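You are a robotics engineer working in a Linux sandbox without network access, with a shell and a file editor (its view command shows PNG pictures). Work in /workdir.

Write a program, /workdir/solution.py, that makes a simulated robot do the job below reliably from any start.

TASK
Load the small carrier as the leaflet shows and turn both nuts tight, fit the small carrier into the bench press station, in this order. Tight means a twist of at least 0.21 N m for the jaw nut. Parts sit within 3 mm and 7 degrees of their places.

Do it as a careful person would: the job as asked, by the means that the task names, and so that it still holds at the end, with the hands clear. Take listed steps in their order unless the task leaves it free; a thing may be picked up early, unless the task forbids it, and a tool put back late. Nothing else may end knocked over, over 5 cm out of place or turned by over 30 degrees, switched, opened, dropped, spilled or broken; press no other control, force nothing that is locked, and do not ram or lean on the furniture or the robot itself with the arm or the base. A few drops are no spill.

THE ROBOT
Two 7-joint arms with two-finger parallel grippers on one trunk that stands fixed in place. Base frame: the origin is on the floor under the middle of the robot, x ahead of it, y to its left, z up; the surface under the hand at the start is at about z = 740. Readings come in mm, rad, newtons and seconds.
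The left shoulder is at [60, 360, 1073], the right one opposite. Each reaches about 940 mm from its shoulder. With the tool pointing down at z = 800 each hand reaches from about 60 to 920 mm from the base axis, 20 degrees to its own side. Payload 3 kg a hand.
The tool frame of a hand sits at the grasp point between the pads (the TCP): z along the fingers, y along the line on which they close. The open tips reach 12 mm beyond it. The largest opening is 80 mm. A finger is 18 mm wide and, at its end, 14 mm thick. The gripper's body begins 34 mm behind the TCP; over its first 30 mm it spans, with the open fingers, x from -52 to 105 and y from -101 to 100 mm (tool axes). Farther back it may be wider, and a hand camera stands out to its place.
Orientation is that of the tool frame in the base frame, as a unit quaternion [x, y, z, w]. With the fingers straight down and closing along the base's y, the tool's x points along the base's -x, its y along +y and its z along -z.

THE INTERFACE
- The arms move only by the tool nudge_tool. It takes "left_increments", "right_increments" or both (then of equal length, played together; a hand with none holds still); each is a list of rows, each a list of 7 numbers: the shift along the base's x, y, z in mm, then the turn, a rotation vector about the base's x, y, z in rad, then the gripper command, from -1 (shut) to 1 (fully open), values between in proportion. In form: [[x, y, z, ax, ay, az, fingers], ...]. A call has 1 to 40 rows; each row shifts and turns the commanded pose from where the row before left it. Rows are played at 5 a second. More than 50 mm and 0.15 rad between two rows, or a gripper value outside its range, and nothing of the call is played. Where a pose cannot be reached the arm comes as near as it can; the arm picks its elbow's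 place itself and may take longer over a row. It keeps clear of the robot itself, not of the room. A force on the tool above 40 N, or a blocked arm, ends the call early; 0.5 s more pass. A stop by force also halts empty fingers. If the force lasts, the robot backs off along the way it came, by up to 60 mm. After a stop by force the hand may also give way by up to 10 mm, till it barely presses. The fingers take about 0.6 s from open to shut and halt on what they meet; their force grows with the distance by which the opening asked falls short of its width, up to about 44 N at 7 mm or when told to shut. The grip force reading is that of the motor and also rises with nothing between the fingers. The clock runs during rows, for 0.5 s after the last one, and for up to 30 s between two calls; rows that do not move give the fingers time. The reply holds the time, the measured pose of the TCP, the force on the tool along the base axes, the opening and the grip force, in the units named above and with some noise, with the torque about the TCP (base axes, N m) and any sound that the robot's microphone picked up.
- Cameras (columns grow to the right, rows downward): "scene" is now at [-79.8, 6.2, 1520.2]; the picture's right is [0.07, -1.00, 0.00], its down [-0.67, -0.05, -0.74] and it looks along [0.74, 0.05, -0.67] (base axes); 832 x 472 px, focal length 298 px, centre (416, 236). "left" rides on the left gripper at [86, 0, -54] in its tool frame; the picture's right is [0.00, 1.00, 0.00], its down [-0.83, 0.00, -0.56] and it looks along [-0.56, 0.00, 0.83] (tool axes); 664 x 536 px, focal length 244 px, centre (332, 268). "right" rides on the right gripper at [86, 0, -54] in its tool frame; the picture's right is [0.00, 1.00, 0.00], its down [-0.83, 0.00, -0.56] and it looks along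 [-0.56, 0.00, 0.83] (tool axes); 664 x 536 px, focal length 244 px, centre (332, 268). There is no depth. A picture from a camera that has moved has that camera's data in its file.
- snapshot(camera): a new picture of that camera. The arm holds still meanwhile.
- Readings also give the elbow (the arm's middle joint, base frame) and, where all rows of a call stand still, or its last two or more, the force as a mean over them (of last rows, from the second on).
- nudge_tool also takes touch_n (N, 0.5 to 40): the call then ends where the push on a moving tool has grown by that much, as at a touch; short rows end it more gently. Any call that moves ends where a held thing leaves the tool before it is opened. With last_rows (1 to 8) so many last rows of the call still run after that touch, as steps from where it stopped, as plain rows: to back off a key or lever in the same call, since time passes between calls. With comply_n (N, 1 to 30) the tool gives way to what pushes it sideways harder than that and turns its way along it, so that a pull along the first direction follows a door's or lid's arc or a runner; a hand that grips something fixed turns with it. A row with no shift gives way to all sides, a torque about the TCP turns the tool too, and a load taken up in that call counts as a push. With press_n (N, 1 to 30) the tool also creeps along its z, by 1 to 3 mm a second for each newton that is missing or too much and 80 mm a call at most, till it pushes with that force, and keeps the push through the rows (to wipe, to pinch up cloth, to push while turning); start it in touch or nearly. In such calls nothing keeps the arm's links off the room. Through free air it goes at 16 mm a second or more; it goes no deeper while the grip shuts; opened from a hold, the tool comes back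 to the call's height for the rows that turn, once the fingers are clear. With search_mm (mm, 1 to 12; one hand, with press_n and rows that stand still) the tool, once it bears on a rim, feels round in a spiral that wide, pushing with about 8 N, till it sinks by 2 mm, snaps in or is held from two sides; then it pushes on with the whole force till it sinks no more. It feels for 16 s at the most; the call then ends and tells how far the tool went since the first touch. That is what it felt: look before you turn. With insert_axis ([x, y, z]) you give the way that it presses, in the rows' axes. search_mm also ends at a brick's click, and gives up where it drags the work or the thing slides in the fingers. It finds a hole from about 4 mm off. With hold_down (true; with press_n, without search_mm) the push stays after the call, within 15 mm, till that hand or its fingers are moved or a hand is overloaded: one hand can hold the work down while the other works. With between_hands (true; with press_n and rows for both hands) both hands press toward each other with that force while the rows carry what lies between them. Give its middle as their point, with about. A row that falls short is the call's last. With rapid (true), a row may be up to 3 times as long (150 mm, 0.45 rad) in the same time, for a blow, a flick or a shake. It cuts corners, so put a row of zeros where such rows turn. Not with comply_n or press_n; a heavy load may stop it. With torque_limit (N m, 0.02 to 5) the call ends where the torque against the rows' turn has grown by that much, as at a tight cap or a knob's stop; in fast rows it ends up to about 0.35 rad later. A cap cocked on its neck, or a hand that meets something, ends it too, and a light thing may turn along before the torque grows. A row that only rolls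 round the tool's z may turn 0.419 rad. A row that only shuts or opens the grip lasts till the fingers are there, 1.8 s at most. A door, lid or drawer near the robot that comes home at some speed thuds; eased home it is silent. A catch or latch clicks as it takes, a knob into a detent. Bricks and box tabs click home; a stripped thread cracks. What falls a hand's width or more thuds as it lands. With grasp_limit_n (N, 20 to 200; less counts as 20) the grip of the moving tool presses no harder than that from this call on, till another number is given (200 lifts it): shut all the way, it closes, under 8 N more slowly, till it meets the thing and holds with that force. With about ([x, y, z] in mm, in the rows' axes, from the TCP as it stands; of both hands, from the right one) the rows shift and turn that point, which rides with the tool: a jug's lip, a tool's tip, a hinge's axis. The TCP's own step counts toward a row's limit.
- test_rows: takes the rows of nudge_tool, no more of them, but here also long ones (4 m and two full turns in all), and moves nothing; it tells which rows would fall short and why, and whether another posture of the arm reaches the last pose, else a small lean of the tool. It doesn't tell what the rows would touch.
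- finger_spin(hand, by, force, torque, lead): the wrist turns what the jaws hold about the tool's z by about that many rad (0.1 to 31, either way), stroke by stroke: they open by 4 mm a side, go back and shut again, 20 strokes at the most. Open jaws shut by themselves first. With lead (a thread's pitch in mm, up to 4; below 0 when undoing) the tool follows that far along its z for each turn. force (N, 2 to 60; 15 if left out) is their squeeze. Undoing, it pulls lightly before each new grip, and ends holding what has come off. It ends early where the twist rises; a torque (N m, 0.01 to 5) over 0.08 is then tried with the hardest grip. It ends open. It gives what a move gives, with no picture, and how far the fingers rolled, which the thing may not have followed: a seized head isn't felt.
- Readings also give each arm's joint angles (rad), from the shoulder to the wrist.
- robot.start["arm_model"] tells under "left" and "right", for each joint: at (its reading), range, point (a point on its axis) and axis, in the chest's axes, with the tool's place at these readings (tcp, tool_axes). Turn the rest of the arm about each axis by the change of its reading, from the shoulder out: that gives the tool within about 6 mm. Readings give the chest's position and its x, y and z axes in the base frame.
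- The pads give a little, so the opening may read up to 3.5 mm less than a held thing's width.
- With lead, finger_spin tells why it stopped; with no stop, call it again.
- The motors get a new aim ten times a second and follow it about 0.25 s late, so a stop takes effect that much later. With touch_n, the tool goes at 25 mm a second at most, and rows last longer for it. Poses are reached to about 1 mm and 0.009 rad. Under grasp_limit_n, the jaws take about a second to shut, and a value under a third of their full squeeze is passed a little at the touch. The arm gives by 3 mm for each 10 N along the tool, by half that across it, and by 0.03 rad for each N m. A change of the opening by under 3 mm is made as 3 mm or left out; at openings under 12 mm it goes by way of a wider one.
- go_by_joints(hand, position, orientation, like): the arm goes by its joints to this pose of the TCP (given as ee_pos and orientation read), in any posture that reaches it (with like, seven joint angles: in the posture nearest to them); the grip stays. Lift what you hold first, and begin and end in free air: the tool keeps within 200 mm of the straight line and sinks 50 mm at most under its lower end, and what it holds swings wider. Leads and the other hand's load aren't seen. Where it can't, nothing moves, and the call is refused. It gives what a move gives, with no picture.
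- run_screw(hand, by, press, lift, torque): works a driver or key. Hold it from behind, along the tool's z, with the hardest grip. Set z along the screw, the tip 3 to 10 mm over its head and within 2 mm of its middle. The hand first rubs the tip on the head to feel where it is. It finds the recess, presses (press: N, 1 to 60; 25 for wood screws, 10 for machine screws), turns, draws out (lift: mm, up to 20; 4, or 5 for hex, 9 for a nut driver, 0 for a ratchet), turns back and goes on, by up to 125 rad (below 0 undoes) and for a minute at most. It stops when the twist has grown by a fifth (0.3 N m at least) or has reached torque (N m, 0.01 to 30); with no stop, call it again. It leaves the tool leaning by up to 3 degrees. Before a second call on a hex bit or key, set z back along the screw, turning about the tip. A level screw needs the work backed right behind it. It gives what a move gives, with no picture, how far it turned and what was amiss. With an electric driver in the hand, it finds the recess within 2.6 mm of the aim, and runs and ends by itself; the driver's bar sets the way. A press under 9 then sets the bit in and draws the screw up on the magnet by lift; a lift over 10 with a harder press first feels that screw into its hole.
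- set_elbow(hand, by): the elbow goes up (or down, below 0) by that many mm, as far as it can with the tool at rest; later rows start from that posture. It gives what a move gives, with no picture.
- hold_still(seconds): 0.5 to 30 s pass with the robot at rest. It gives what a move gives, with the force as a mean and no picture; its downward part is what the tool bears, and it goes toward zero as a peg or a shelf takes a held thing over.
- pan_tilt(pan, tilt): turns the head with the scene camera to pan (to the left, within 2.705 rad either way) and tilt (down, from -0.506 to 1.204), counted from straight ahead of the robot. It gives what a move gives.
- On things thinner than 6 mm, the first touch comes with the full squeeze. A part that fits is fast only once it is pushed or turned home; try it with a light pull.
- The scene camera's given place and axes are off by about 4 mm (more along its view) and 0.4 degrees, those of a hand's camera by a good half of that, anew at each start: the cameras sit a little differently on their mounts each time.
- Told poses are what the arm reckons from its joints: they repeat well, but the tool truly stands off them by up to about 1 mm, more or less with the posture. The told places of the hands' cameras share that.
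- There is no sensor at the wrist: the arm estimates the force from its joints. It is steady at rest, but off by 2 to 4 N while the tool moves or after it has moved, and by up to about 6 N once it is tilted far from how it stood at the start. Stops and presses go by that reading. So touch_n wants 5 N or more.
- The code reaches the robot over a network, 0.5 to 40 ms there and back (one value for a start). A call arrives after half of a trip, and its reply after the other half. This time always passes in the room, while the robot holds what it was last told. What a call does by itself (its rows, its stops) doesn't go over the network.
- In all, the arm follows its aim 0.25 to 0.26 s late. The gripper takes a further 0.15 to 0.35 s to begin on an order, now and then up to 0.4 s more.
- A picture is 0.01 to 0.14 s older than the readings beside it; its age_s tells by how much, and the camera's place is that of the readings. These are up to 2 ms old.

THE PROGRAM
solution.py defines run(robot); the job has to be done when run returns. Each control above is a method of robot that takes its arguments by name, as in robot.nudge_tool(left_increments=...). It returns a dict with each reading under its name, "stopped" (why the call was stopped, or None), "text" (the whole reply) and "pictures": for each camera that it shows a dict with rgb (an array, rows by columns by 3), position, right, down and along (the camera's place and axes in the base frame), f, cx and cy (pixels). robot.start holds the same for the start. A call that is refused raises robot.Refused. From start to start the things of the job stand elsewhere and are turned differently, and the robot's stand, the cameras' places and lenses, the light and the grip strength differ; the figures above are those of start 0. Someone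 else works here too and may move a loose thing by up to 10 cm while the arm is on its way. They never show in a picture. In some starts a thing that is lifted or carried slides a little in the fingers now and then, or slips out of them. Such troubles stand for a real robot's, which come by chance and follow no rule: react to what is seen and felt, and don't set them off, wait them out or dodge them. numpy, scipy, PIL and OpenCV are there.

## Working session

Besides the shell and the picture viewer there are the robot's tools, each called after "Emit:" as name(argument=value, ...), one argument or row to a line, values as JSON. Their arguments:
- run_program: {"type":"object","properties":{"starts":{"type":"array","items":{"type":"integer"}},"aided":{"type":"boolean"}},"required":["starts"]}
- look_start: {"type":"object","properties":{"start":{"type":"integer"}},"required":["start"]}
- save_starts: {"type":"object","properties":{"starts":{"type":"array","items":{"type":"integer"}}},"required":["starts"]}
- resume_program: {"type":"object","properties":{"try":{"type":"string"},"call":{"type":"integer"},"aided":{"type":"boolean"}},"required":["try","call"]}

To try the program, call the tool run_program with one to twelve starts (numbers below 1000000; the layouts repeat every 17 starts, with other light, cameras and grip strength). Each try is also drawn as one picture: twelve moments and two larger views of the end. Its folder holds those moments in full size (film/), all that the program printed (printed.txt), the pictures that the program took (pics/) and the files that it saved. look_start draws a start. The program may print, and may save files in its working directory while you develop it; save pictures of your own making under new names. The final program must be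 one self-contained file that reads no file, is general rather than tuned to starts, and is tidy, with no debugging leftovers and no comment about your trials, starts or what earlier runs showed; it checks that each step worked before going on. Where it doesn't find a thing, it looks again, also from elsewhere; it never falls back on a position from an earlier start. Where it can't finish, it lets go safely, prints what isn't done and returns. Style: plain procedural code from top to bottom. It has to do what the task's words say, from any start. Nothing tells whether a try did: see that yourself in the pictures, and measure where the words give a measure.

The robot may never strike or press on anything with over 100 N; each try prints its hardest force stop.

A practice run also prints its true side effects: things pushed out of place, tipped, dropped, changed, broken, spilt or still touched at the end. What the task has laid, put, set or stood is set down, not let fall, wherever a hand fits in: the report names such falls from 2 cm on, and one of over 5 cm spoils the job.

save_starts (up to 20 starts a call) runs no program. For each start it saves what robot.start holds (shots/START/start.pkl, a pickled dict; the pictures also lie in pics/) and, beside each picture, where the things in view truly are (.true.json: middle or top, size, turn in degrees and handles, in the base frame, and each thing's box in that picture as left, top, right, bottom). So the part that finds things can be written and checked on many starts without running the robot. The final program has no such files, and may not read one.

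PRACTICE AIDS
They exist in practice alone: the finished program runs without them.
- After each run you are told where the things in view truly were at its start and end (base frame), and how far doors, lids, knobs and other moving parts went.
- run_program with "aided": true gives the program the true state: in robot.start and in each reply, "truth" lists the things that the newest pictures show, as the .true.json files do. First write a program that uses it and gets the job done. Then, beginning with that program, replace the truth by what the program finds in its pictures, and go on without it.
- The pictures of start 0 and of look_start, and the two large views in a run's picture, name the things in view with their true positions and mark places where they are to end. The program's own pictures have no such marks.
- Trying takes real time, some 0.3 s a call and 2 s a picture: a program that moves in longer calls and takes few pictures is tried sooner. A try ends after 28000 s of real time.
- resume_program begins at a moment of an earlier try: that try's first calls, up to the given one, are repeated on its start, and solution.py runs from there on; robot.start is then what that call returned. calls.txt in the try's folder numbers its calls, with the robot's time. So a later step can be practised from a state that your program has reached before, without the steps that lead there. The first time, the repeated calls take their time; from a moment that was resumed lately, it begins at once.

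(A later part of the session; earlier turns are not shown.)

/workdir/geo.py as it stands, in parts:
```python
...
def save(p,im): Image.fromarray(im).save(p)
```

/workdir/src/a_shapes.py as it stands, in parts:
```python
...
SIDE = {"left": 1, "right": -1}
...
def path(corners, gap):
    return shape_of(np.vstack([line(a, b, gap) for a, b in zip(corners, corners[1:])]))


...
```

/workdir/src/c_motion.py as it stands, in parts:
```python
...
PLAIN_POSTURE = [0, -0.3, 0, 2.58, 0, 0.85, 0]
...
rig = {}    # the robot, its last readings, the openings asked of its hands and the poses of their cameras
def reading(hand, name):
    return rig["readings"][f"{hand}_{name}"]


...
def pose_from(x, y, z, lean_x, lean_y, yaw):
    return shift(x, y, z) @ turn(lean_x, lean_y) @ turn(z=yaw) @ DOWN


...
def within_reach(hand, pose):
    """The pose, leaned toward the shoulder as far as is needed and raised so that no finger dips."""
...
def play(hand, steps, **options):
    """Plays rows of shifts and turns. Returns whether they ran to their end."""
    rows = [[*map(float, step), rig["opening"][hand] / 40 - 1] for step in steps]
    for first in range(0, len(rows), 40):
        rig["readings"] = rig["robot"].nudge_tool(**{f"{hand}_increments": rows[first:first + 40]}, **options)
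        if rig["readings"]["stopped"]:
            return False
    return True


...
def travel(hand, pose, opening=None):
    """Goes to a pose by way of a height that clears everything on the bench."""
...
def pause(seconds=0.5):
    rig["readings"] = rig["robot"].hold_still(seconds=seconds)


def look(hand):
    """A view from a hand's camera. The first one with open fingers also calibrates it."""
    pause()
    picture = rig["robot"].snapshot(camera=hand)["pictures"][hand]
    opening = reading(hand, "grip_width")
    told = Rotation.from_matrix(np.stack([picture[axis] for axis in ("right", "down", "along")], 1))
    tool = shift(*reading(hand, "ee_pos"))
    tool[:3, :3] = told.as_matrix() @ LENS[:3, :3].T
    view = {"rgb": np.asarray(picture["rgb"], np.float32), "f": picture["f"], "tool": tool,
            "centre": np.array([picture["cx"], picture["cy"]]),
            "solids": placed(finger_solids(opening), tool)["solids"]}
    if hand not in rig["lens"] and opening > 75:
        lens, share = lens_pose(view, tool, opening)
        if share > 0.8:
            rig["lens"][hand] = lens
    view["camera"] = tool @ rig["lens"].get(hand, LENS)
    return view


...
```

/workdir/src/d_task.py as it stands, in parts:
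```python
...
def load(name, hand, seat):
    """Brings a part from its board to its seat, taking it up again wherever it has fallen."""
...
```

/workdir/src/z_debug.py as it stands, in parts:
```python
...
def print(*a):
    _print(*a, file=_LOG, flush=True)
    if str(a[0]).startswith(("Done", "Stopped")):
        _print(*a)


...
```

View /tmp/m.png

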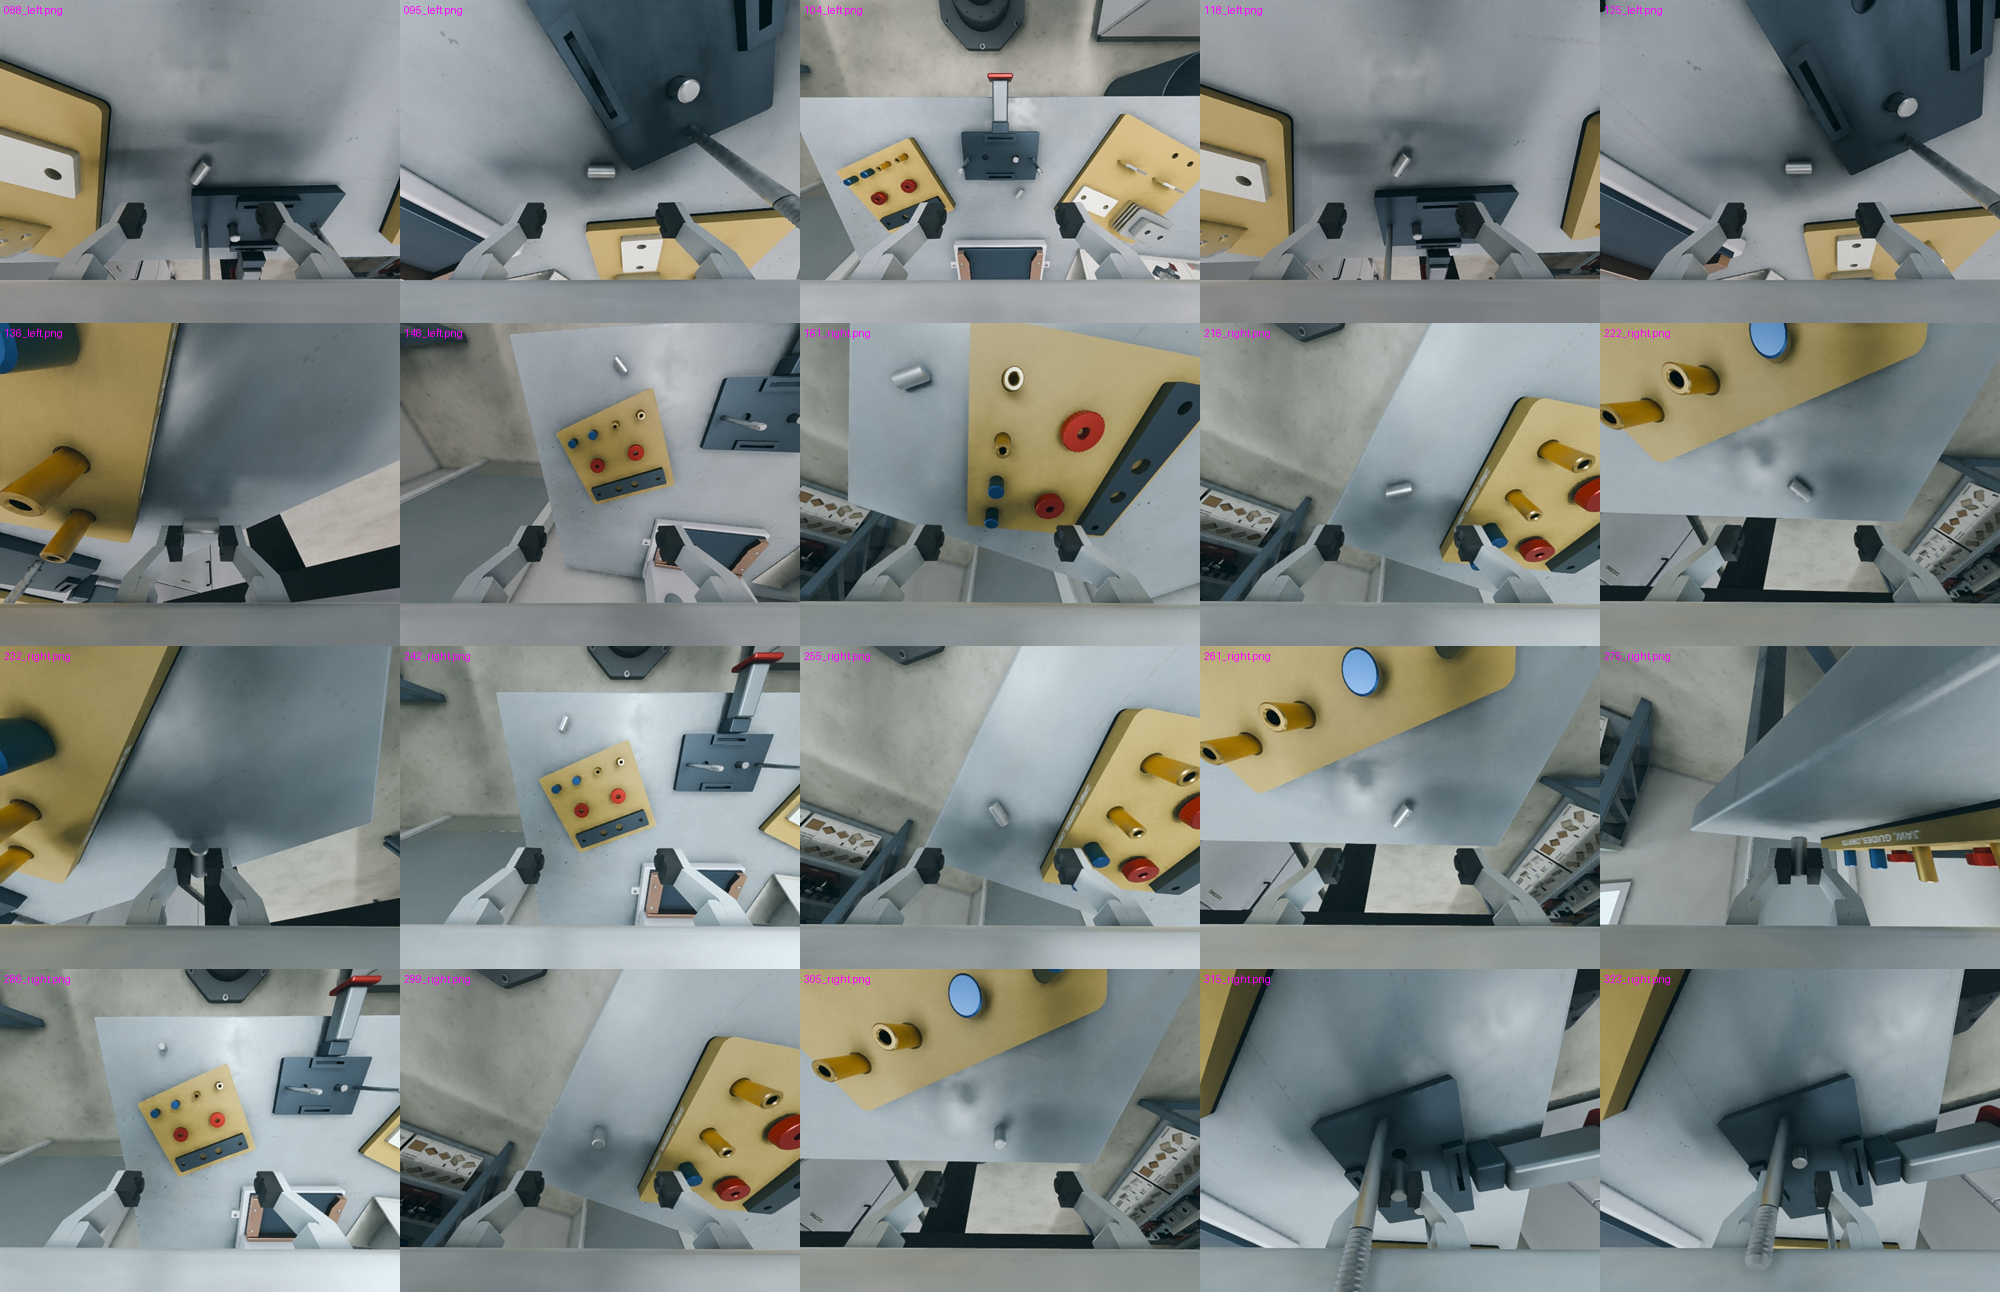

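```bash
cd /workdir && sed -n '40,56p;78,86p;103,121p;190,208p;226,249p' runs/056_start107/calls.txt | tr '\n' ';' | sed 's/nudge_tool/n/g;s/hold_still/h/g;s/snapshot/S/g'; cat > solution.py <<'E'
def run(robot):
    print([l for l in robot.start["text"].split("\n") if "stop" in l or "hardest" in l or "ee_pos" in l or "force:" in l or "width" in l])
E
```

```text
40 54.5 s n;41 55.3 s n;42 56.5 s n;43 59.5 s n;44 61.2 s n;45 62.5 s n;46 63.5 s h;47 63.6 s S;48 69.0 s n;49 70.0 s h;50 70.0 s S;51 71.4 s n;52 72.2 s n;53 73.6 s n;54 75.0 s n;55 76.3 s n;56 80.9 s n;78 130.9 s S;79 139.7 s n;80 142.3 s n;81 145.2 s n;82 146.5 s n;83 149.0 s n;84 150.0 s h;85 150.0 s S;86 153.1 s n;103 197.7 s S;104 209.5 s n;105 210.3 s n;106 211.7 s n;107 213.1 s n;108 215.8 s n;109 220.6 s n;110 221.5 s n;111 222.6 s h;112 222.6 s S;113 223.5 s n;114 224.2 s n;115 224.9 s n;116 226.5 s n;117 227.9 s n;118 229.2 s n;119 236.3 s n;120 237.3 s h;121 237.3 s S;190 414.3 s S;191 424.3 s n;192 425.0 s n;193 426.5 s n;194 427.8 s n;195 429.0 s n;196 432.2 s n;197 432.9 s n;198 433.9 s h;199 433.9 s S;200 435.0 s n;201 435.8 s n;202 436.5 s n;203 437.6 s n;204 438.9 s n;205 440.2 s n;206 445.8 s n;207 446.8 s h;208 446.8 s S;226 486.2 s S;227 497.6 s n;228 499.8 s go_by_joints;229 506.9 s n;230 507.6 s n;231 509.1 s n;232 510.4 s n;233 511.7 s n;234 520.2 s n;235 525.1 s n;236 525.9 s n;237 526.9 s h;238 526.9 s S;239 528.0 s n;240 528.7 s n;241 529.5 s n;242 530.7 s n;243 532.0 s n;244 533.4 s n;245 536.5 s n;246 539.2 s go_by_joints;247 541.5 s n;248 542.6 s h;249 542.6 s S;
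```

Emit:
resume_program(
  try="056_start107",
  call=120,
)

```text
start 107: the program ran to its end; ended at 237 s after 0 calls; force stops 0; side effects: none; picture: runs/058_start107/film.png
truly, at the start (base frame, mm): small carrier middle [723.0, 83.0, 789.0], turned -92.0 degrees; carrier dowel middle [657.0, 506.0, 757.0], turned -115.0 degrees; side plate middle [701.0, 458.0, 767.0], turned -115.0 degrees; carrier dowel middle [638.0, 465.0, 757.0], turned -115.0 degrees; side plate middle [659.0, 367.0, 767.0], turned -115.0 degrees; nylon pad middle [749.0, 312.0, 758.0], turned -115.0 degrees; finned head middle [801.0, 425.0, 781.0], turned -115.0 degrees; clamp jaw middle [778.0, -120.0, 763.0], turned -67.0 degrees; short guide middle [635.0, -108.0, 764.0], turned -67.0 degrees; guide drift middle [669.0, -190.0, 761.0], turned -67.0 degrees; short guide middle [652.0, -149.0, 764.0], turned -67.0 degrees; guide drift middle [687.0, -230.0, 761.0], turned -67.0 degrees; jaw nut middle [701.0, -109.0, 765.0], turned -67.0 degrees; jaw nut middle [732.0, -183.0, 765.0], turned -67.0 degrees; bench press station top [910.0, 90.0, 770.0], turned -90.0 degrees; head board middle [721.0, 394.0, 747.0], turned -115.0 degrees
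truly, at the end (base frame, mm): small carrier middle [591.0, 91.0, 789.0], turned -90.0 degrees; carrier dowel middle [567.0, -146.0, 746.0], turned 135.0 degrees; side plate middle [701.0, 458.0, 767.0], turned -115.0 degrees; carrier dowel middle [641.0, 123.0, 756.0], turned -90.0 degrees; side plate middle [659.0, 367.0, 767.0], turned -115.0 degrees; nylon pad middle [749.0, 312.0, 758.0], turned -115.0 degrees; finned head middle [801.0, 425.0, 781.0], turned -115.0 degrees; clamp jaw middle [778.0, -120.0, 763.0], turned -67.0 degrees; short guide middle [635.0, -108.0, 764.0], turned -67.0 degrees; guide drift middle [669.0, -190.0, 761.0], turned -67.0 degrees; short guide middle [652.0, -149.0, 764.0], turned -67.0 degrees; guide drift middle [687.0, -230.0, 761.0], turned -67.0 degrees; jaw nut middle [701.0, -109.0, 765.0], turned -67.0 degrees; jaw nut middle [732.0, -183.0, 765.0], turned -67.0 degrees; bench press station top [910.0, 90.0, 770.0], turned -90.0 degrees; jaw board middle [721.0, -144.0, 752.0], turned -67.0 degrees
['left_ee_pos: [689.8, -142.7, 984.0]', 'left_ft_force: [-1.0, -1.1, -1.1]', 'left_mean force: [-0.82, -1.0, -0.88]', 'left_grip_width: 79.6', 'left_gripper_force: 0.1', 'right_ee_pos: [480.5, -359.9, 999.7]', 'right_ft_force: [-1.5, -0.6, -1.2]', 'right_mean force: [-1.48, -0.57, -1.21]', 'right_grip_width: 80.0', 'right_gripper_force: 0.1']
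```

Emit:
resume_program(
  try="056_start107",
  call=248,
)

```text
start 107: the program ran to its end; ended at 537 s after 0 calls; force stops 1, the hardest at 58 N; side effects: none; picture: runs/059_start107/film.png
truly, at the start (base frame, mm): small carrier middle [723.0, 83.0, 789.0], turned -92.0 degrees; carrier dowel middle [657.0, 506.0, 757.0], turned -115.0 degrees; side plate middle [701.0, 458.0, 767.0], turned -115.0 degrees; carrier dowel middle [638.0, 465.0, 757.0], turned -115.0 degrees; side plate middle [659.0, 367.0, 767.0], turned -115.0 degrees; nylon pad middle [749.0, 312.0, 758.0], turned -115.0 degrees; finned head middle [801.0, 425.0, 781.0], turned -115.0 degrees; clamp jaw middle [778.0, -120.0, 763.0], turned -67.0 degrees; short guide middle [635.0, -108.0, 764.0], turned -67.0 degrees; guide drift middle [669.0, -190.0, 761.0], turned -67.0 degrees; short guide middle [652.0, -149.0, 764.0], turned -67.0 degrees; guide drift middle [687.0, -230.0, 761.0], turned -67.0 degrees; jaw nut middle [701.0, -109.0, 765.0], turned -67.0 degrees; jaw nut middle [732.0, -183.0, 765.0], turned -67.0 degrees; bench press station top [910.0, 90.0, 770.0], turned -90.0 degrees; head board middle [721.0, 394.0, 747.0], turned -115.0 degrees
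truly, at the end (base frame, mm): small carrier middle [591.0, 91.0, 789.0], turned -90.0 degrees; carrier dowel middle [620.0, -216.0, 746.0], turned 153.0 degrees; side plate middle [701.0, 458.0, 767.0], turned -115.0 degrees; carrier dowel middle [641.0, 123.0, 756.0], turned -90.0 degrees; side plate middle [659.0, 367.0, 767.0], turned -115.0 degrees; nylon pad middle [749.0, 312.0, 758.0], turned -115.0 degrees; finned head middle [801.0, 425.0, 781.0], turned -115.0 degrees; clamp jaw middle [778.0, -120.0, 763.0], turned -67.0 degrees; short guide middle [635.0, -108.0, 764.0], turned -67.0 degrees; guide drift middle [669.0, -190.0, 761.0], turned -67.0 degrees; short guide middle [652.0, -149.0, 764.0], turned -67.0 degrees; guide drift middle [687.0, -230.0, 761.0], turned -67.0 degrees; jaw nut middle [701.0, -109.0, 765.0], turned -67.0 degrees; jaw nut middle [732.0, -183.0, 765.0], turned -67.0 degrees; bench press station top [910.0, 90.0, 770.0], turned -90.0 degrees; jaw board middle [721.0, -144.0, 752.0], turned -67.0 degrees
['left_ee_pos: [480.1, 359.9, 999.8]', 'left_ft_force: [0.0, 0.9, -1.3]', 'left_mean force: [-0.03, 0.92, -1.36]', 'left_grip_width: 79.6', 'left_gripper_force: 0.1', 'right_ee_pos: [690.5, -143.4, 975.1]', 'right_ft_force: [-0.2, 0.0, -1.2]', 'right_mean force: [-0.25, -0.02, -1.13]', 'right_grip_width: 80.0', 'right_gripper_force: 0.1', 'stops so far: 1, the hardest at 58 N']
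```

Emit:
resume_program(
  try="056_start107",
  call=190,
)

```text
start 107: the program ran to its end; ended at 414 s after 0 calls; force stops 1, the hardest at 58 N; side effects: none; picture: runs/060_start107/film.png
truly, at the start (base frame, mm): small carrier middle [723.0, 83.0, 789.0], turned -92.0 degrees; carrier dowel middle [657.0, 506.0, 757.0], turned -115.0 degrees; side plate middle [701.0, 458.0, 767.0], turned -115.0 degrees; carrier dowel middle [638.0, 465.0, 757.0], turned -115.0 degrees; side plate middle [659.0, 367.0, 767.0], turned -115.0 degrees; nylon pad middle [749.0, 312.0, 758.0], turned -115.0 degrees; finned head middle [801.0, 425.0, 781.0], turned -115.0 degrees; clamp jaw middle [778.0, -120.0, 763.0], turned -67.0 degrees; short guide middle [635.0, -108.0, 764.0], turned -67.0 degrees; guide drift middle [669.0, -190.0, 761.0], turned -67.0 degrees; short guide middle [652.0, -149.0, 764.0], turned -67.0 degrees; guide drift middle [687.0, -230.0, 761.0], turned -67.0 degrees; jaw nut middle [701.0, -109.0, 765.0], turned -67.0 degrees; jaw nut middle [732.0, -183.0, 765.0], turned -67.0 degrees; bench press station top [910.0, 90.0, 770.0], turned -90.0 degrees; head board middle [721.0, 394.0, 747.0], turned -115.0 degrees
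truly, at the end (base frame, mm): small carrier middle [591.0, 91.0, 789.0], turned -90.0 degrees; carrier dowel middle [567.0, -206.0, 746.0], turned -43.0 degrees; side plate middle [701.0, 458.0, 767.0], turned -115.0 degrees; carrier dowel middle [641.0, 123.0, 756.0], turned -90.0 degrees; side plate middle [659.0, 367.0, 767.0], turned -115.0 degrees; nylon pad middle [749.0, 312.0, 758.0], turned -115.0 degrees; finned head middle [801.0, 425.0, 781.0], turned -115.0 degrees; clamp jaw middle [778.0, -120.0, 763.0], turned -67.0 degrees; short guide middle [635.0, -108.0, 764.0], turned -67.0 degrees; guide drift middle [669.0, -190.0, 761.0], turned -67.0 degrees; short guide middle [652.0, -149.0, 764.0], turned -67.0 degrees; guide drift middle [687.0, -230.0, 761.0], turned -67.0 degrees; jaw nut middle [701.0, -109.0, 765.0], turned -67.0 degrees; jaw nut middle [732.0, -183.0, 765.0], turned -67.0 degrees; bench press station top [910.0, 90.0, 770.0], turned -90.0 degrees; jaw board middle [721.0, -144.0, 752.0], turned -67.0 degrees
[]
```

Emit:
resume_program(
  try="056_start107",
  call=227,
)

```text
start 107: the program ran to its end; ended at 496 s after 0 calls; force stops 0; side effects: none; picture: runs/061_start107/film.png
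truly, at the start (base frame, mm): small carrier middle [723.0, 83.0, 789.0], turned -92.0 degrees; carrier dowel middle [657.0, 506.0, 757.0], turned -115.0 degrees; side plate middle [701.0, 458.0, 767.0], turned -115.0 degrees; carrier dowel middle [638.0, 465.0, 757.0], turned -115.0 degrees; side plate middle [659.0, 367.0, 767.0], turned -115.0 degrees; nylon pad middle [749.0, 312.0, 758.0], turned -115.0 degrees; finned head middle [801.0, 425.0, 781.0], turned -115.0 degrees; clamp jaw middle [778.0, -120.0, 763.0], turned -67.0 degrees; short guide middle [635.0, -108.0, 764.0], turned -67.0 degrees; guide drift middle [669.0, -190.0, 761.0], turned -67.0 degrees; short guide middle [652.0, -149.0, 764.0], turned -67.0 degrees; guide drift middle [687.0, -230.0, 761.0], turned -67.0 degrees; jaw nut middle [701.0, -109.0, 765.0], turned -67.0 degrees; jaw nut middle [732.0, -183.0, 765.0], turned -67.0 degrees; bench press station top [910.0, 90.0, 770.0], turned -90.0 degrees; head board middle [721.0, 394.0, 747.0], turned -115.0 degrees
truly, at the end (base frame, mm): small carrier middle [591.0, 91.0, 789.0], turned -90.0 degrees; carrier dowel middle [571.0, -211.0, 746.0], turned 60.0 degrees; side plate middle [701.0, 458.0, 767.0], turned -115.0 degrees; carrier dowel middle [641.0, 123.0, 756.0], turned -90.0 degrees; side plate middle [659.0, 367.0, 767.0], turned -115.0 degrees; nylon pad middle [749.0, 312.0, 758.0], turned -115.0 degrees; finned head middle [801.0, 425.0, 781.0], turned -115.0 degrees; clamp jaw middle [778.0, -120.0, 763.0], turned -67.0 degrees; short guide middle [635.0, -108.0, 764.0], turned -67.0 degrees; guide drift middle [669.0, -190.0, 761.0], turned -67.0 degrees; short guide middle [652.0, -149.0, 764.0], turned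 -67.0 degrees; guide drift middle [687.0, -230.0, 761.0], turned -67.0 degrees; jaw nut middle [701.0, -109.0, 765.0], turned -67.0 degrees; jaw nut middle [732.0, -183.0, 765.0], turned -67.0 degrees; bench press station top [910.0, 90.0, 770.0], turned -90.0 degrees; head board middle [721.0, 394.0, 747.0], turned -115.0 degrees
['left_ee_pos: [480.3, 359.8, 999.8]', 'left_ft_force: [0.4, 0.1, -0.9]', 'left_grip_width: 79.6', 'left_gripper_force: 0.1', 'right_ee_pos: [480.2, -360.2, 999.1]', 'right_ft_force: [-0.2, 0.5, -1.0]', 'right_grip_width: 80.0', 'right_gripper_force: 0.0', 'stops so far: 1, the hardest at 58 N']
```

```bash
cd /workdir && sed -n '120,190p' runs/056_start107/calls.txt | tr '\n' ';' | sed 's/nudge_tool/n/g;s/hold_still/h/g;s/snapshot/S/g'; python3 - <<'E'
import glob,json,os
from PIL import Image,ImageDraw
D='runs/056_start107/pics/'
fs=sorted(glob.glob(D+'*.png'))
pick=[f for f in fs if 146<=int(os.path.basename(f)[:3])<=212]
W,H=400,323
im=Image.new('RGB',(W*5,H*4))
for i,f in enumerate(pick[:20]):
    j=json.load(open(f[:-4]+'.json')); print(os.path.basename(f), j['position'], j['along'], j['right'])
    t=Image.open(f).convert('RGB').resize((W,H)); ImageDraw.Draw(t).text((4,4),os.path.basename(f),fill=(255,0,255)); im.paste(t,(W*(i%5),H*(i//5)))
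im.save('/tmp/m.png')
E
```

```text
120 237.3 s h;121 237.3 s S;122 240.1 s n;123 241.1 s h;124 241.1 s S;125 242.5 s n;126 243.5 s h;127 243.5 s S;128 246.7 s n;129 247.7 s h;130 247.7 s S;131 267.2 s n;132 271.5 s go_by_joints;133 274.3 s n;134 275.4 s h;135 275.4 s S;136 280.1 s n;137 281.1 s h;138 281.1 s S;139 285.6 s n;140 286.7 s h;141 286.7 s S;142 297.4 s n;143 299.0 s go_by_joints;144 305.1 s n;145 306.2 s h;146 306.2 s S;147 310.5 s n;148 311.6 s h;149 311.6 s S;150 315.9 s n;151 316.9 s h;152 317.0 s S;153 328.9 s n;154 329.9 s h;155 329.9 s S;156 334.9 s n;157 335.9 s h;158 335.9 s S;159 340.8 s n;160 341.9 s h;161 341.9 s S;162 355.2 s n;163 356.2 s h;164 356.3 s S;165 361.2 s n;166 362.2 s h;167 362.2 s S;168 367.3 s n;169 368.3 s h;170 368.4 s S;171 376.0 s n;172 377.7 s go_by_joints;173 379.3 s n;174 380.3 s h;175 380.3 s S;176 381.7 s n;177 382.7 s h;178 382.7 s S;179 384.2 s n;180 385.3 s h;181 385.3 s S;182 401.3 s n;183 402.3 s h;184 402.4 s S;185 407.3 s n;186 408.3 s h;187 408.3 s S;188 413.3 s n;189 414.3 s h;190 414.3 s S;146_left.png [606.9, -132.5, 1041.8] [0.5221, -0.1377, -0.8417] [0.011, 0.9879, -0.1548]
149_left.png [469.9, -148.7, 1048.7] [0.3485, -0.0003, -0.9374] [0.0061, 1.0, 0.002]
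152_left.png [400.0, -69.0, 1049.1] [0.339, 0.0009, -0.9408] [-0.0044, 1.0, -0.0006]
155_left.png [405.3, -173.1, 1047.8] [0.3466, -0.0268, -0.9376] [-0.0155, 0.9993, -0.0342]
161_right.png [628.4, -115.3, 885.4] [0.2883, -0.4836, -0.8264] [0.8604, 0.5095, 0.0021]
164_right.png [629.4, -263.6, 885.5] [0.2772, 0.4908, -0.826] [-0.8683, 0.4961, 0.0033]
168_right.png [757.0, -188.8, 886.1] [-0.5606, -0.0039, -0.8281] [0.0087, -1.0, -0.0011]
174_left.png [703.5, -146.1, 889.2] [-0.5106, 0.2359, -0.8269] [-0.4164, -0.9092, -0.0023]
177_left.png [617.8, -25.6, 889.3] [0.0517, -0.5576, -0.8285] [0.9956, 0.0937, -0.001]
180_left.png [555.6, -159.7, 890.0] [0.4579, 0.3225, -0.8284] [-0.5758, 0.8176, 0.0001]
184_left.png [640.5, -187.3, 863.2] [-0.4881, 0.2795, -0.8268] [-0.4972, -0.8677, 0.0001]
187_left.png [566.8, -58.3, 863.2] [0.0007, -0.5662, -0.8243] [1.0, 0.0035, -0.0015]
190_left.png [492.6, -187.8, 862.9] [0.4846, 0.2838, -0.8274] [-0.5027, 0.8644, 0.002]
194_left.png [720.3, -140.5, 871.2] [-0.5124, 0.2278, -0.828] [-0.4033, -0.915, -0.0022]
197_left.png [632.7, -22.1, 871.0] [0.062, -0.5595, -0.8266] [0.994, 0.1088, 0.001]
200_left.png [572.8, -157.6, 872.0] [0.4518, 0.3338, -0.8273] [-0.5933, 0.805, 0.0008]
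206_right.png [509.1, -229.2, 1047.3] [0.351, 0.0034, -0.9364] [-0.0024, 1.0, 0.0027]
209_right.png [439.5, -148.7, 1048.6] [0.3448, 0.0002, -0.9386] [-0.0013, 1.0, -0.0003]
212_right.png [439.9, -309.0, 1048.9] [0.3454, 0.0032, -0.9384] [-0.0018, 1.0, 0.0028]
```

Emit:
resume_program(
  try="056_start107",
  call=142,
)

```text
start 107: the program ran to its end; ended at 297 s after 0 calls; force stops 1, the hardest at 58 N; side effects: none; picture: runs/062_start107/film.png
truly, at the start (base frame, mm): small carrier middle [723.0, 83.0, 789.0], turned -92.0 degrees; carrier dowel middle [657.0, 506.0, 757.0], turned -115.0 degrees; side plate middle [701.0, 458.0, 767.0], turned -115.0 degrees; carrier dowel middle [638.0, 465.0, 757.0], turned -115.0 degrees; side plate middle [659.0, 367.0, 767.0], turned -115.0 degrees; nylon pad middle [749.0, 312.0, 758.0], turned -115.0 degrees; finned head middle [801.0, 425.0, 781.0], turned -115.0 degrees; clamp jaw middle [778.0, -120.0, 763.0], turned -67.0 degrees; short guide middle [635.0, -108.0, 764.0], turned -67.0 degrees; guide drift middle [669.0, -190.0, 761.0], turned -67.0 degrees; short guide middle [652.0, -149.0, 764.0], turned -67.0 degrees; guide drift middle [687.0, -230.0, 761.0], turned -67.0 degrees; jaw nut middle [701.0, -109.0, 765.0], turned -67.0 degrees; jaw nut middle [732.0, -183.0, 765.0], turned -67.0 degrees; bench press station top [910.0, 90.0, 770.0], turned -90.0 degrees; head board middle [721.0, 394.0, 747.0], turned -115.0 degrees
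truly, at the end (base frame, mm): small carrier middle [591.0, 91.0, 789.0], turned -90.0 degrees; carrier dowel middle [567.0, -146.0, 746.0], turned 135.0 degrees; side plate middle [701.0, 458.0, 767.0], turned -115.0 degrees; carrier dowel middle [641.0, 123.0, 756.0], turned -90.0 degrees; side plate middle [659.0, 367.0, 767.0], turned -115.0 degrees; nylon pad middle [749.0, 312.0, 758.0], turned -115.0 degrees; finned head middle [801.0, 425.0, 781.0], turned -115.0 degrees; clamp jaw middle [778.0, -120.0, 763.0], turned -67.0 degrees; short guide middle [635.0, -108.0, 764.0], turned -67.0 degrees; guide drift middle [669.0, -190.0, 761.0], turned -67.0 degrees; short guide middle [652.0, -149.0, 764.0], turned -67.0 degrees; guide drift middle [687.0, -230.0, 761.0], turned -67.0 degrees; jaw nut middle [701.0, -109.0, 765.0], turned -67.0 degrees; jaw nut middle [732.0, -183.0, 765.0], turned -67.0 degrees; bench press station top [910.0, 90.0, 770.0], turned -90.0 degrees; head board middle [721.0, 394.0, 747.0], turned -115.0 degrees
['left_ee_pos: [480.3, 359.8, 1000.2]', 'left_ft_force: [-1.1, -0.9, -0.8]', 'left_grip_width: 79.6', 'left_gripper_force: 0.1', 'right_ee_pos: [482.1, -359.2, 998.8]', 'right_ft_force: [0.2, 2.1, -1.9]', 'right_grip_width: 80.0', 'right_gripper_force: 0.1', 'stops so far: 1, the hardest at 58 N']
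```

```bash
cd /workdir && cat > solution.py <<'E'
def run(robot):
    print([l[:300] for l in robot.start["text"].split("\n") if "chest" not in l and "head pan" not in l and "torque" not in l])
E
```

```text
(no output)
```

Emit:
resume_program(
  try="056_start107",
  call=131,
)

```text
start 107: the program ran to its end; ended at 267 s after 0 calls; force stops 1, the hardest at 58 N; side effects: none; picture: runs/063_start107/film.png
truly, at the start (base frame, mm): small carrier middle [723.0, 83.0, 789.0], turned -92.0 degrees; carrier dowel middle [657.0, 506.0, 757.0], turned -115.0 degrees; side plate middle [701.0, 458.0, 767.0], turned -115.0 degrees; carrier dowel middle [638.0, 465.0, 757.0], turned -115.0 degrees; side plate middle [659.0, 367.0, 767.0], turned -115.0 degrees; nylon pad middle [749.0, 312.0, 758.0], turned -115.0 degrees; finned head middle [801.0, 425.0, 781.0], turned -115.0 degrees; clamp jaw middle [778.0, -120.0, 763.0], turned -67.0 degrees; short guide middle [635.0, -108.0, 764.0], turned -67.0 degrees; guide drift middle [669.0, -190.0, 761.0], turned -67.0 degrees; short guide middle [652.0, -149.0, 764.0], turned -67.0 degrees; guide drift middle [687.0, -230.0, 761.0], turned -67.0 degrees; jaw nut middle [701.0, -109.0, 765.0], turned -67.0 degrees; jaw nut middle [732.0, -183.0, 765.0], turned -67.0 degrees; bench press station top [910.0, 90.0, 770.0], turned -90.0 degrees; head board middle [721.0, 394.0, 747.0], turned -115.0 degrees
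truly, at the end (base frame, mm): small carrier middle [591.0, 91.0, 789.0], turned -90.0 degrees; carrier dowel middle [567.0, -146.0, 746.0], turned 135.0 degrees; side plate middle [701.0, 458.0, 767.0], turned -115.0 degrees; carrier dowel middle [641.0, 123.0, 756.0], turned -90.0 degrees; side plate middle [659.0, 367.0, 767.0], turned -115.0 degrees; nylon pad middle [749.0, 312.0, 758.0], turned -115.0 degrees; finned head middle [801.0, 425.0, 781.0], turned -115.0 degrees; clamp jaw middle [778.0, -120.0, 763.0], turned -67.0 degrees; short guide middle [635.0, -108.0, 764.0], turned -67.0 degrees; guide drift middle [669.0, -190.0, 761.0], turned -67.0 degrees; short guide middle [652.0, -149.0, 764.0], turned -67.0 degrees; guide drift middle [687.0, -230.0, 761.0], turned -67.0 degrees; jaw nut middle [701.0, -109.0, 765.0], turned -67.0 degrees; jaw nut middle [732.0, -183.0, 765.0], turned -67.0 degrees; bench press station top [910.0, 90.0, 770.0], turned -90.0 degrees; head board middle [721.0, 394.0, 747.0], turned -115.0 degrees
['t: 267.2', 'left_ee_pos: [479.7, 359.7, 999.6]', 'left_orientation: [0.001, 1.0, 0.001, 0.001]', 'left_ft_force: [0.1, -1.3, -0.8]', 'left_grip_width: 79.6', 'left_gripper_force: 0.1', 'left_joint angles: [-1.957, 0.689, 1.997, 2.536, -0.726, 1.065, 0.548]', 'left_elbow: [64.2, 550.2, 1337.9]', 'right_ee_pos: [481.9, -373.9, 999.3]', 'right_orientation: [0.013, 1.0, 0.014, 0.0]', 'right_ft_force: [0.8, 0.2, -1.7]', 'right_grip_width: 80.0', 'right_gripper_force: 0.0', 'right_joint angles: [0.045, -0.281, -0.086, 2.576, 0.005, 0.845, -0.016]', 'right_elbow: [52.0, -366.9, 1399.1]', "left joints allow a turn about the tool's z of: [4.538, -1.92]", 'stops so far: 1, the hardest at 58 N']
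```

Emit:
resume_program(
  try="056_start107",
  call=128,
)

```text
start 107: the program ran to its end; ended at 247 s after 0 calls; force stops 1, the hardest at 58 N; side effects: none; picture: runs/064_start107/film.png
truly, at the start (base frame, mm): small carrier middle [723.0, 83.0, 789.0], turned -92.0 degrees; carrier dowel middle [657.0, 506.0, 757.0], turned -115.0 degrees; side plate middle [701.0, 458.0, 767.0], turned -115.0 degrees; carrier dowel middle [638.0, 465.0, 757.0], turned -115.0 degrees; side plate middle [659.0, 367.0, 767.0], turned -115.0 degrees; nylon pad middle [749.0, 312.0, 758.0], turned -115.0 degrees; finned head middle [801.0, 425.0, 781.0], turned -115.0 degrees; clamp jaw middle [778.0, -120.0, 763.0], turned -67.0 degrees; short guide middle [635.0, -108.0, 764.0], turned -67.0 degrees; guide drift middle [669.0, -190.0, 761.0], turned -67.0 degrees; short guide middle [652.0, -149.0, 764.0], turned -67.0 degrees; guide drift middle [687.0, -230.0, 761.0], turned -67.0 degrees; jaw nut middle [701.0, -109.0, 765.0], turned -67.0 degrees; jaw nut middle [732.0, -183.0, 765.0], turned -67.0 degrees; bench press station top [910.0, 90.0, 770.0], turned -90.0 degrees; head board middle [721.0, 394.0, 747.0], turned -115.0 degrees
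truly, at the end (base frame, mm): small carrier middle [591.0, 91.0, 789.0], turned -90.0 degrees; carrier dowel middle [567.0, -146.0, 746.0], turned 135.0 degrees; side plate middle [701.0, 458.0, 767.0], turned -115.0 degrees; carrier dowel middle [641.0, 123.0, 756.0], turned -90.0 degrees; side plate middle [659.0, 367.0, 767.0], turned -115.0 degrees; nylon pad middle [749.0, 312.0, 758.0], turned -115.0 degrees; finned head middle [801.0, 425.0, 781.0], turned -115.0 degrees; clamp jaw middle [778.0, -120.0, 763.0], turned -67.0 degrees; short guide middle [635.0, -108.0, 764.0], turned -67.0 degrees; guide drift middle [669.0, -190.0, 761.0], turned -67.0 degrees; short guide middle [652.0, -149.0, 764.0], turned -67.0 degrees; guide drift middle [687.0, -230.0, 761.0], turned -67.0 degrees; jaw nut middle [701.0, -109.0, 765.0], turned -67.0 degrees; jaw nut middle [732.0, -183.0, 765.0], turned -67.0 degrees; bench press station top [910.0, 90.0, 770.0], turned -90.0 degrees; jaw board middle [721.0, -144.0, 752.0], turned -67.0 degrees
['t: 246.7', 'left_ee_pos: [475.2, -175.3, 974.2]', 'left_orientation: [-0.003, 0.992, -0.027, -0.121]', 'left_ft_force: [0.1, 0.6, -1.3]', 'left_grip_width: 79.6', 'left_gripper_force: 0.1', 'left_joint angles: [0.138, 0.81, 0.976, 1.501, -0.436, 1.248, 1.143]', 'left_elbow: [309.0, 255.8, 1256.9]', 'right_ee_pos: [481.6, -373.1, 999.9]', 'right_orientation: [0.015, 1.0, 0.02, 0.0]', 'right_ft_force: [0.6, 0.5, -0.6]', 'right_grip_width: 80.0', 'right_gripper_force: 0.1', 'right_joint angles: [0.047, -0.281, -0.091, 2.576, 0.021, 0.846, -0.024]', 'right_elbow: [50.8, -368.0, 1398.9]', "left joints allow a turn about the tool's z of: [5.061, -1.047]", 'stops so far: 1, the hardest at 58 N', 'stopped in row 5 (right hand): the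 force on the tool passed its limit at 58 N (the readings are from after the stop) (hand on the other arm); the commanded pose is now the measured one']
```

```bash
cd /workdir && python3 - <<'E'
import glob,json,os
from PIL import Image,ImageDraw
W,H=500,284
im=Image.new('RGB',(W*4,H*3))
for i,s in enumerate(range(100,112)):
    t=Image.open(f'runs/056_start{s}/pics/000_scene.png').convert('RGB').resize((W,H)); ImageDraw.Draw(t).text((4,4),str(s),fill=(255,0,255)); im.paste(t,(W*(i%4),H*(i//4)))
im.save('/tmp/m.png')
E
```

```text
(no output)
```

View /tmp/m.png

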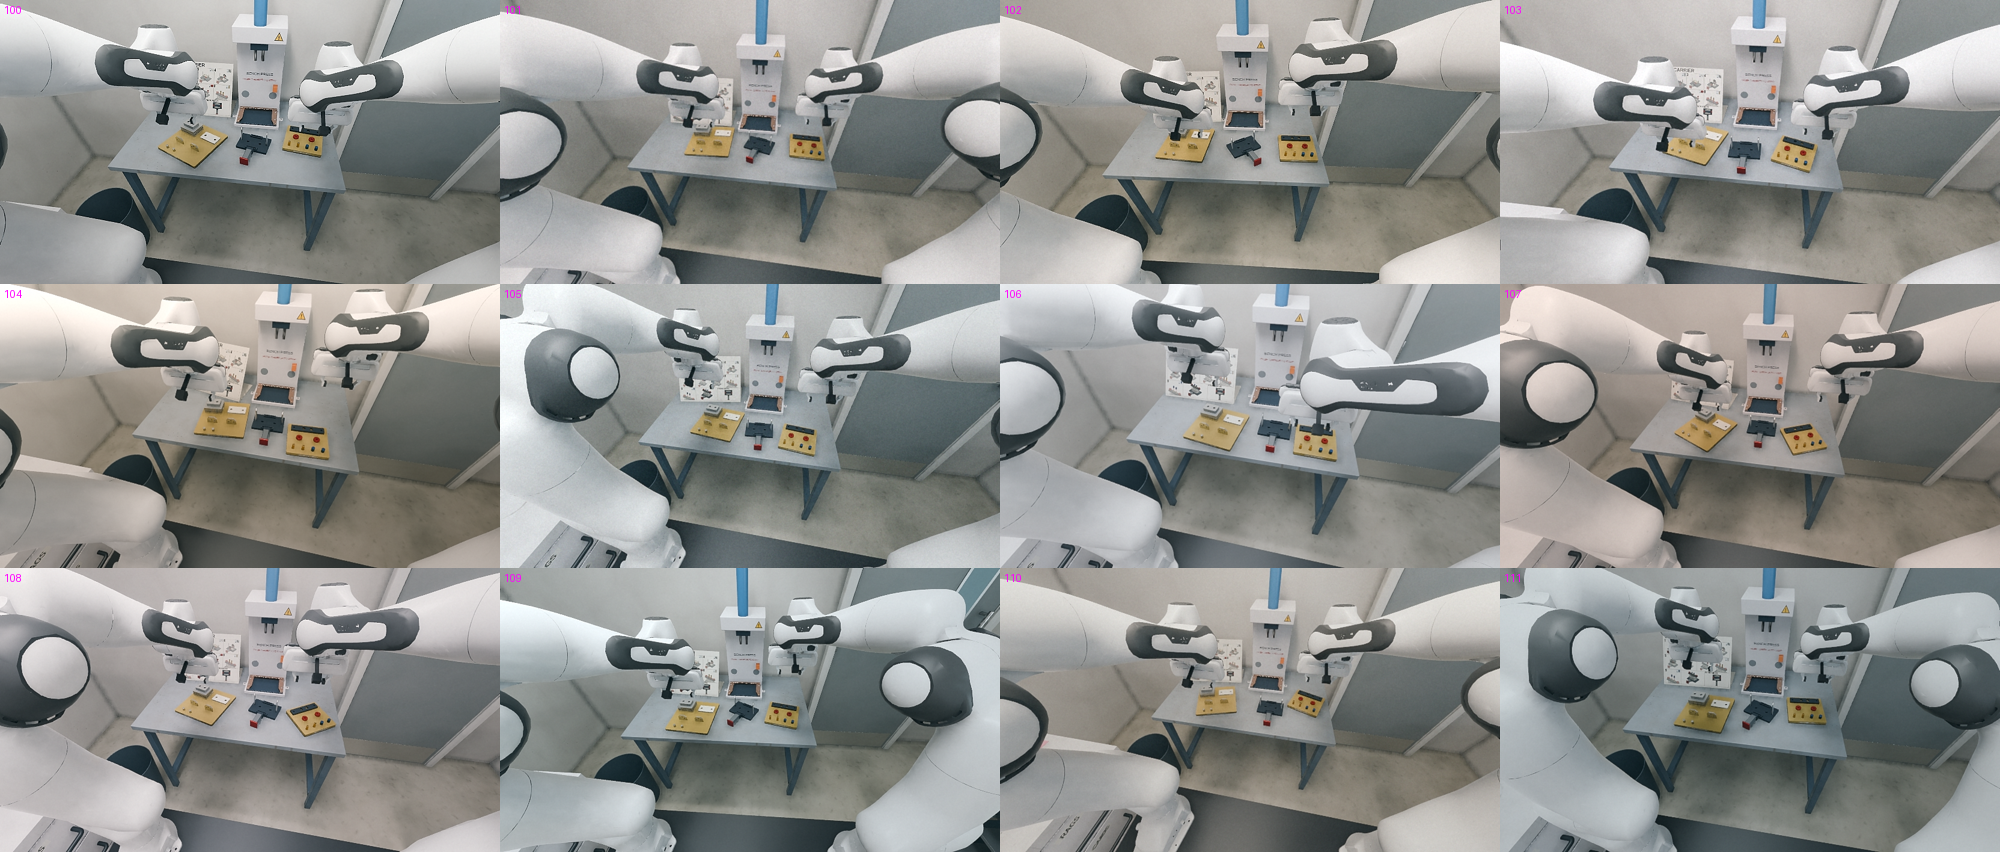

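```bash
cd /workdir && grep -n "360 \* SIDE" src/*.py; cat src/a_shapes.py src/b_vision.py src/c_motion.py src/d_task.py > solution.py; cat >> solution.py <<'E'


def run(robot):
    rig.update(robot=robot, readings=robot.start, opening={"left": 80, "right": 80}, lens={})
    np.set_printoptions(precision=2, suppress=True)
    def show(tag, hand):
        print(tag, hand, np.array(reading(hand, "joint angles")), np.array(reading(hand, "elbow")).round())
    for hand in SIDE:
        travel(hand, pose_from(480, 520 * SIDE[hand], 1000, 0, 0, 0), 80)
        show("travelled", hand)
    for hand in SIDE:
        for y in (360, 520):
            aside = pose_from(480, y * SIDE[hand], 1000, 0, 0, 0)
            rig["readings"] = robot.go_by_joints(hand=hand, position=aside[:3, 3].tolist(), orientation=[0, 1, 0, 0], like=PLAIN_POSTURE)
            show(f"parked {y}", hand)
            travel(hand, pose_from(640, 90, 920, 0, 0, -90 if hand == "left" else 90))
            show("  at carrier", hand)
            travel(hand, aside)
            show("  back", hand)
    for hand, y in (("left", -230), ("right", 245)):
        for x in (620, 475, 390):
            print(hand, x, y, travel(hand, within_reach(hand, pose_from(x, y, 975, 0, 14, 0))), reading(hand, "ee_pos"))
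        travel(hand, pose_from(480, 520 * SIDE[hand], 1000, 0, 0, 0))
    robot.snapshot(camera="left"); robot.snapshot(camera="right"); robot.snapshot(camera="scene")
E
python3 - <<'E'
import glob,pickle
P=[pickle.load(open(f,'rb')) for f in glob.glob('/workdir/shots/*/start.pkl')]
import numpy as np
print(len(P)); L=np.array([p['left_ee_pos'] for p in P]);R=np.array([p['right_ee_pos'] for p in P]);print(L.min(0),L.max(0),R.min(0),R.max(0))
E
```

```text
src/c_motion.py:147:    aside = pose_from(480, 360 * SIDE[hand], 1000, 0, 0, 0)
17
[ 320.1  236.3 1023.3] [ 607.5  689.6 1118.7] [ 495.9 -220.3 1017.7] [ 684.1  -91.9 1122.4]
```

Emit:
run_program(
  starts=[2],
  aided=true,
)

```text
start 2: the program ran to its end; ended at 67 s after 25 calls; force stops 0; side effects: none; picture: runs/065_start2/film.png
truly, at the start (base frame, mm): small carrier middle [682.0, 93.0, 789.0], turned -90.0 degrees; carrier dowel middle [610.0, 397.0, 757.0], turned -85.0 degrees; side plate middle [672.0, 377.0, 767.0], turned -85.0 degrees; carrier dowel middle [613.0, 352.0, 757.0], turned -85.0 degrees; side plate middle [680.0, 277.0, 767.0], turned -85.0 degrees; nylon pad middle [785.0, 274.0, 758.0], turned -85.0 degrees; finned head middle [775.0, 397.0, 781.0], turned -85.0 degrees; clamp jaw middle [708.0, -104.0, 763.0], turned -88.0 degrees; short guide middle [579.0, -43.0, 764.0], turned -88.0 degrees; guide drift middle [582.0, -131.0, 761.0], turned -88.0 degrees; short guide middle [581.0, -87.0, 764.0], turned -88.0 degrees; guide drift middle [584.0, -175.0, 761.0], turned -88.0 degrees; jaw nut middle [640.0, -67.0, 765.0], turned -88.0 degrees; jaw nut middle [643.0, -147.0, 765.0], turned -88.0 degrees; bench press station top [910.0, 90.0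, 770.0], turned -90.0 degrees; jaw board middle [647.0, -107.0, 752.0], turned -88.0 degrees
truly, at the end (base frame, mm): small carrier middle [682.0, 93.0, 789.0], turned -90.0 degrees; carrier dowel middle [610.0, 397.0, 757.0], turned -85.0 degrees; side plate middle [672.0, 377.0, 767.0], turned -85.0 degrees; carrier dowel middle [613.0, 352.0, 757.0], turned -85.0 degrees; side plate middle [680.0, 277.0, 767.0], turned -85.0 degrees; nylon pad middle [785.0, 274.0, 758.0], turned -85.0 degrees; finned head middle [775.0, 397.0, 781.0], turned -85.0 degrees; clamp jaw middle [708.0, -104.0, 763.0], turned -88.0 degrees; short guide middle [579.0, -43.0, 764.0], turned -88.0 degrees; guide drift middle [582.0, -131.0, 761.0], turned -88.0 degrees; short guide middle [581.0, -87.0, 764.0], turned -88.0 degrees; guide drift middle [584.0, -175.0, 761.0], turned -88.0 degrees; jaw nut middle [640.0, -67.0, 765.0], turned -88.0 degrees; jaw nut middle [643.0, -147.0, 765.0], turned -88.0 degrees; bench press station top [910.0, 90.0, 770.0], turned -90.0 degrees; head board middle [720.0, 331.0, 747.0], turned -85.0 degrees
travelled left [-0.13 -0.21 -0.23  2.49 -0.06  0.85 -0.32] [  72.  380. 1399.]
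travelled right [-0.1  -0.21 -0.26  2.49 -0.07  0.85 -0.32] [  71. -383. 1399.]
parked 360 left [ 0.01 -0.29 -0.01  2.58 -0.01  0.84  0.01] [  49.  361. 1399.]
  at carrier left [ 0.24  0.46  0.21  1.84 -0.13  0.86 -1.06] [ 262.  292. 1320.]
  back left [ 0.01 -0.29 -0.01  2.59 -0.01  0.84  0.01] [  48.  361. 1399.]
parked 520 left [-0.14 -0.2  -0.23  2.49 -0.06  0.85 -0.32] [  72.  380. 1399.]
  at carrier left [ 0.27  0.45  0.18  1.85 -0.1   0.84 -1.07] [ 260.  289. 1321.]
  back left [-0.16 -0.2  -0.21  2.49 -0.06  0.85 -0.32] [  73.  379. 1399.]
parked 360 right [-0.01 -0.29  0.01  2.58 -0.    0.85  0.  ] [  49. -359. 1399.]
  at carrier right [ 0.43  0.77  0.32  1.35 -0.25  1.07 -0.79] [ 300. -222. 1246.]
  back right [-0.01 -0.29  0.01  2.58  0.01  0.84 -0.  ] [  49. -359. 1399.]
parked 520 right [-0.16 -0.2  -0.2   2.49 -0.05  0.85 -0.33] [  74. -379. 1399.]
  at carrier right [ 0.45  0.75  0.28  1.37 -0.23  1.04 -0.8 ] [ 296. -220. 1250.]
  back right [-0.18 -0.2  -0.18  2.49 -0.04  0.84 -0.33] [  75. -378. 1399.]
left 620 -230 True [619.5, -230.4, 984.9]
left 475 -230 True [476.0, -229.6, 975.2]
left 390 -230 True [389.8, -229.9, 975.1]
right 620 245 True [618.6, 243.4, 989.3]
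right 475 245 True [475.7, 245.3, 974.6]
right 390 245 True [389.0, 245.3, 974.6]
```

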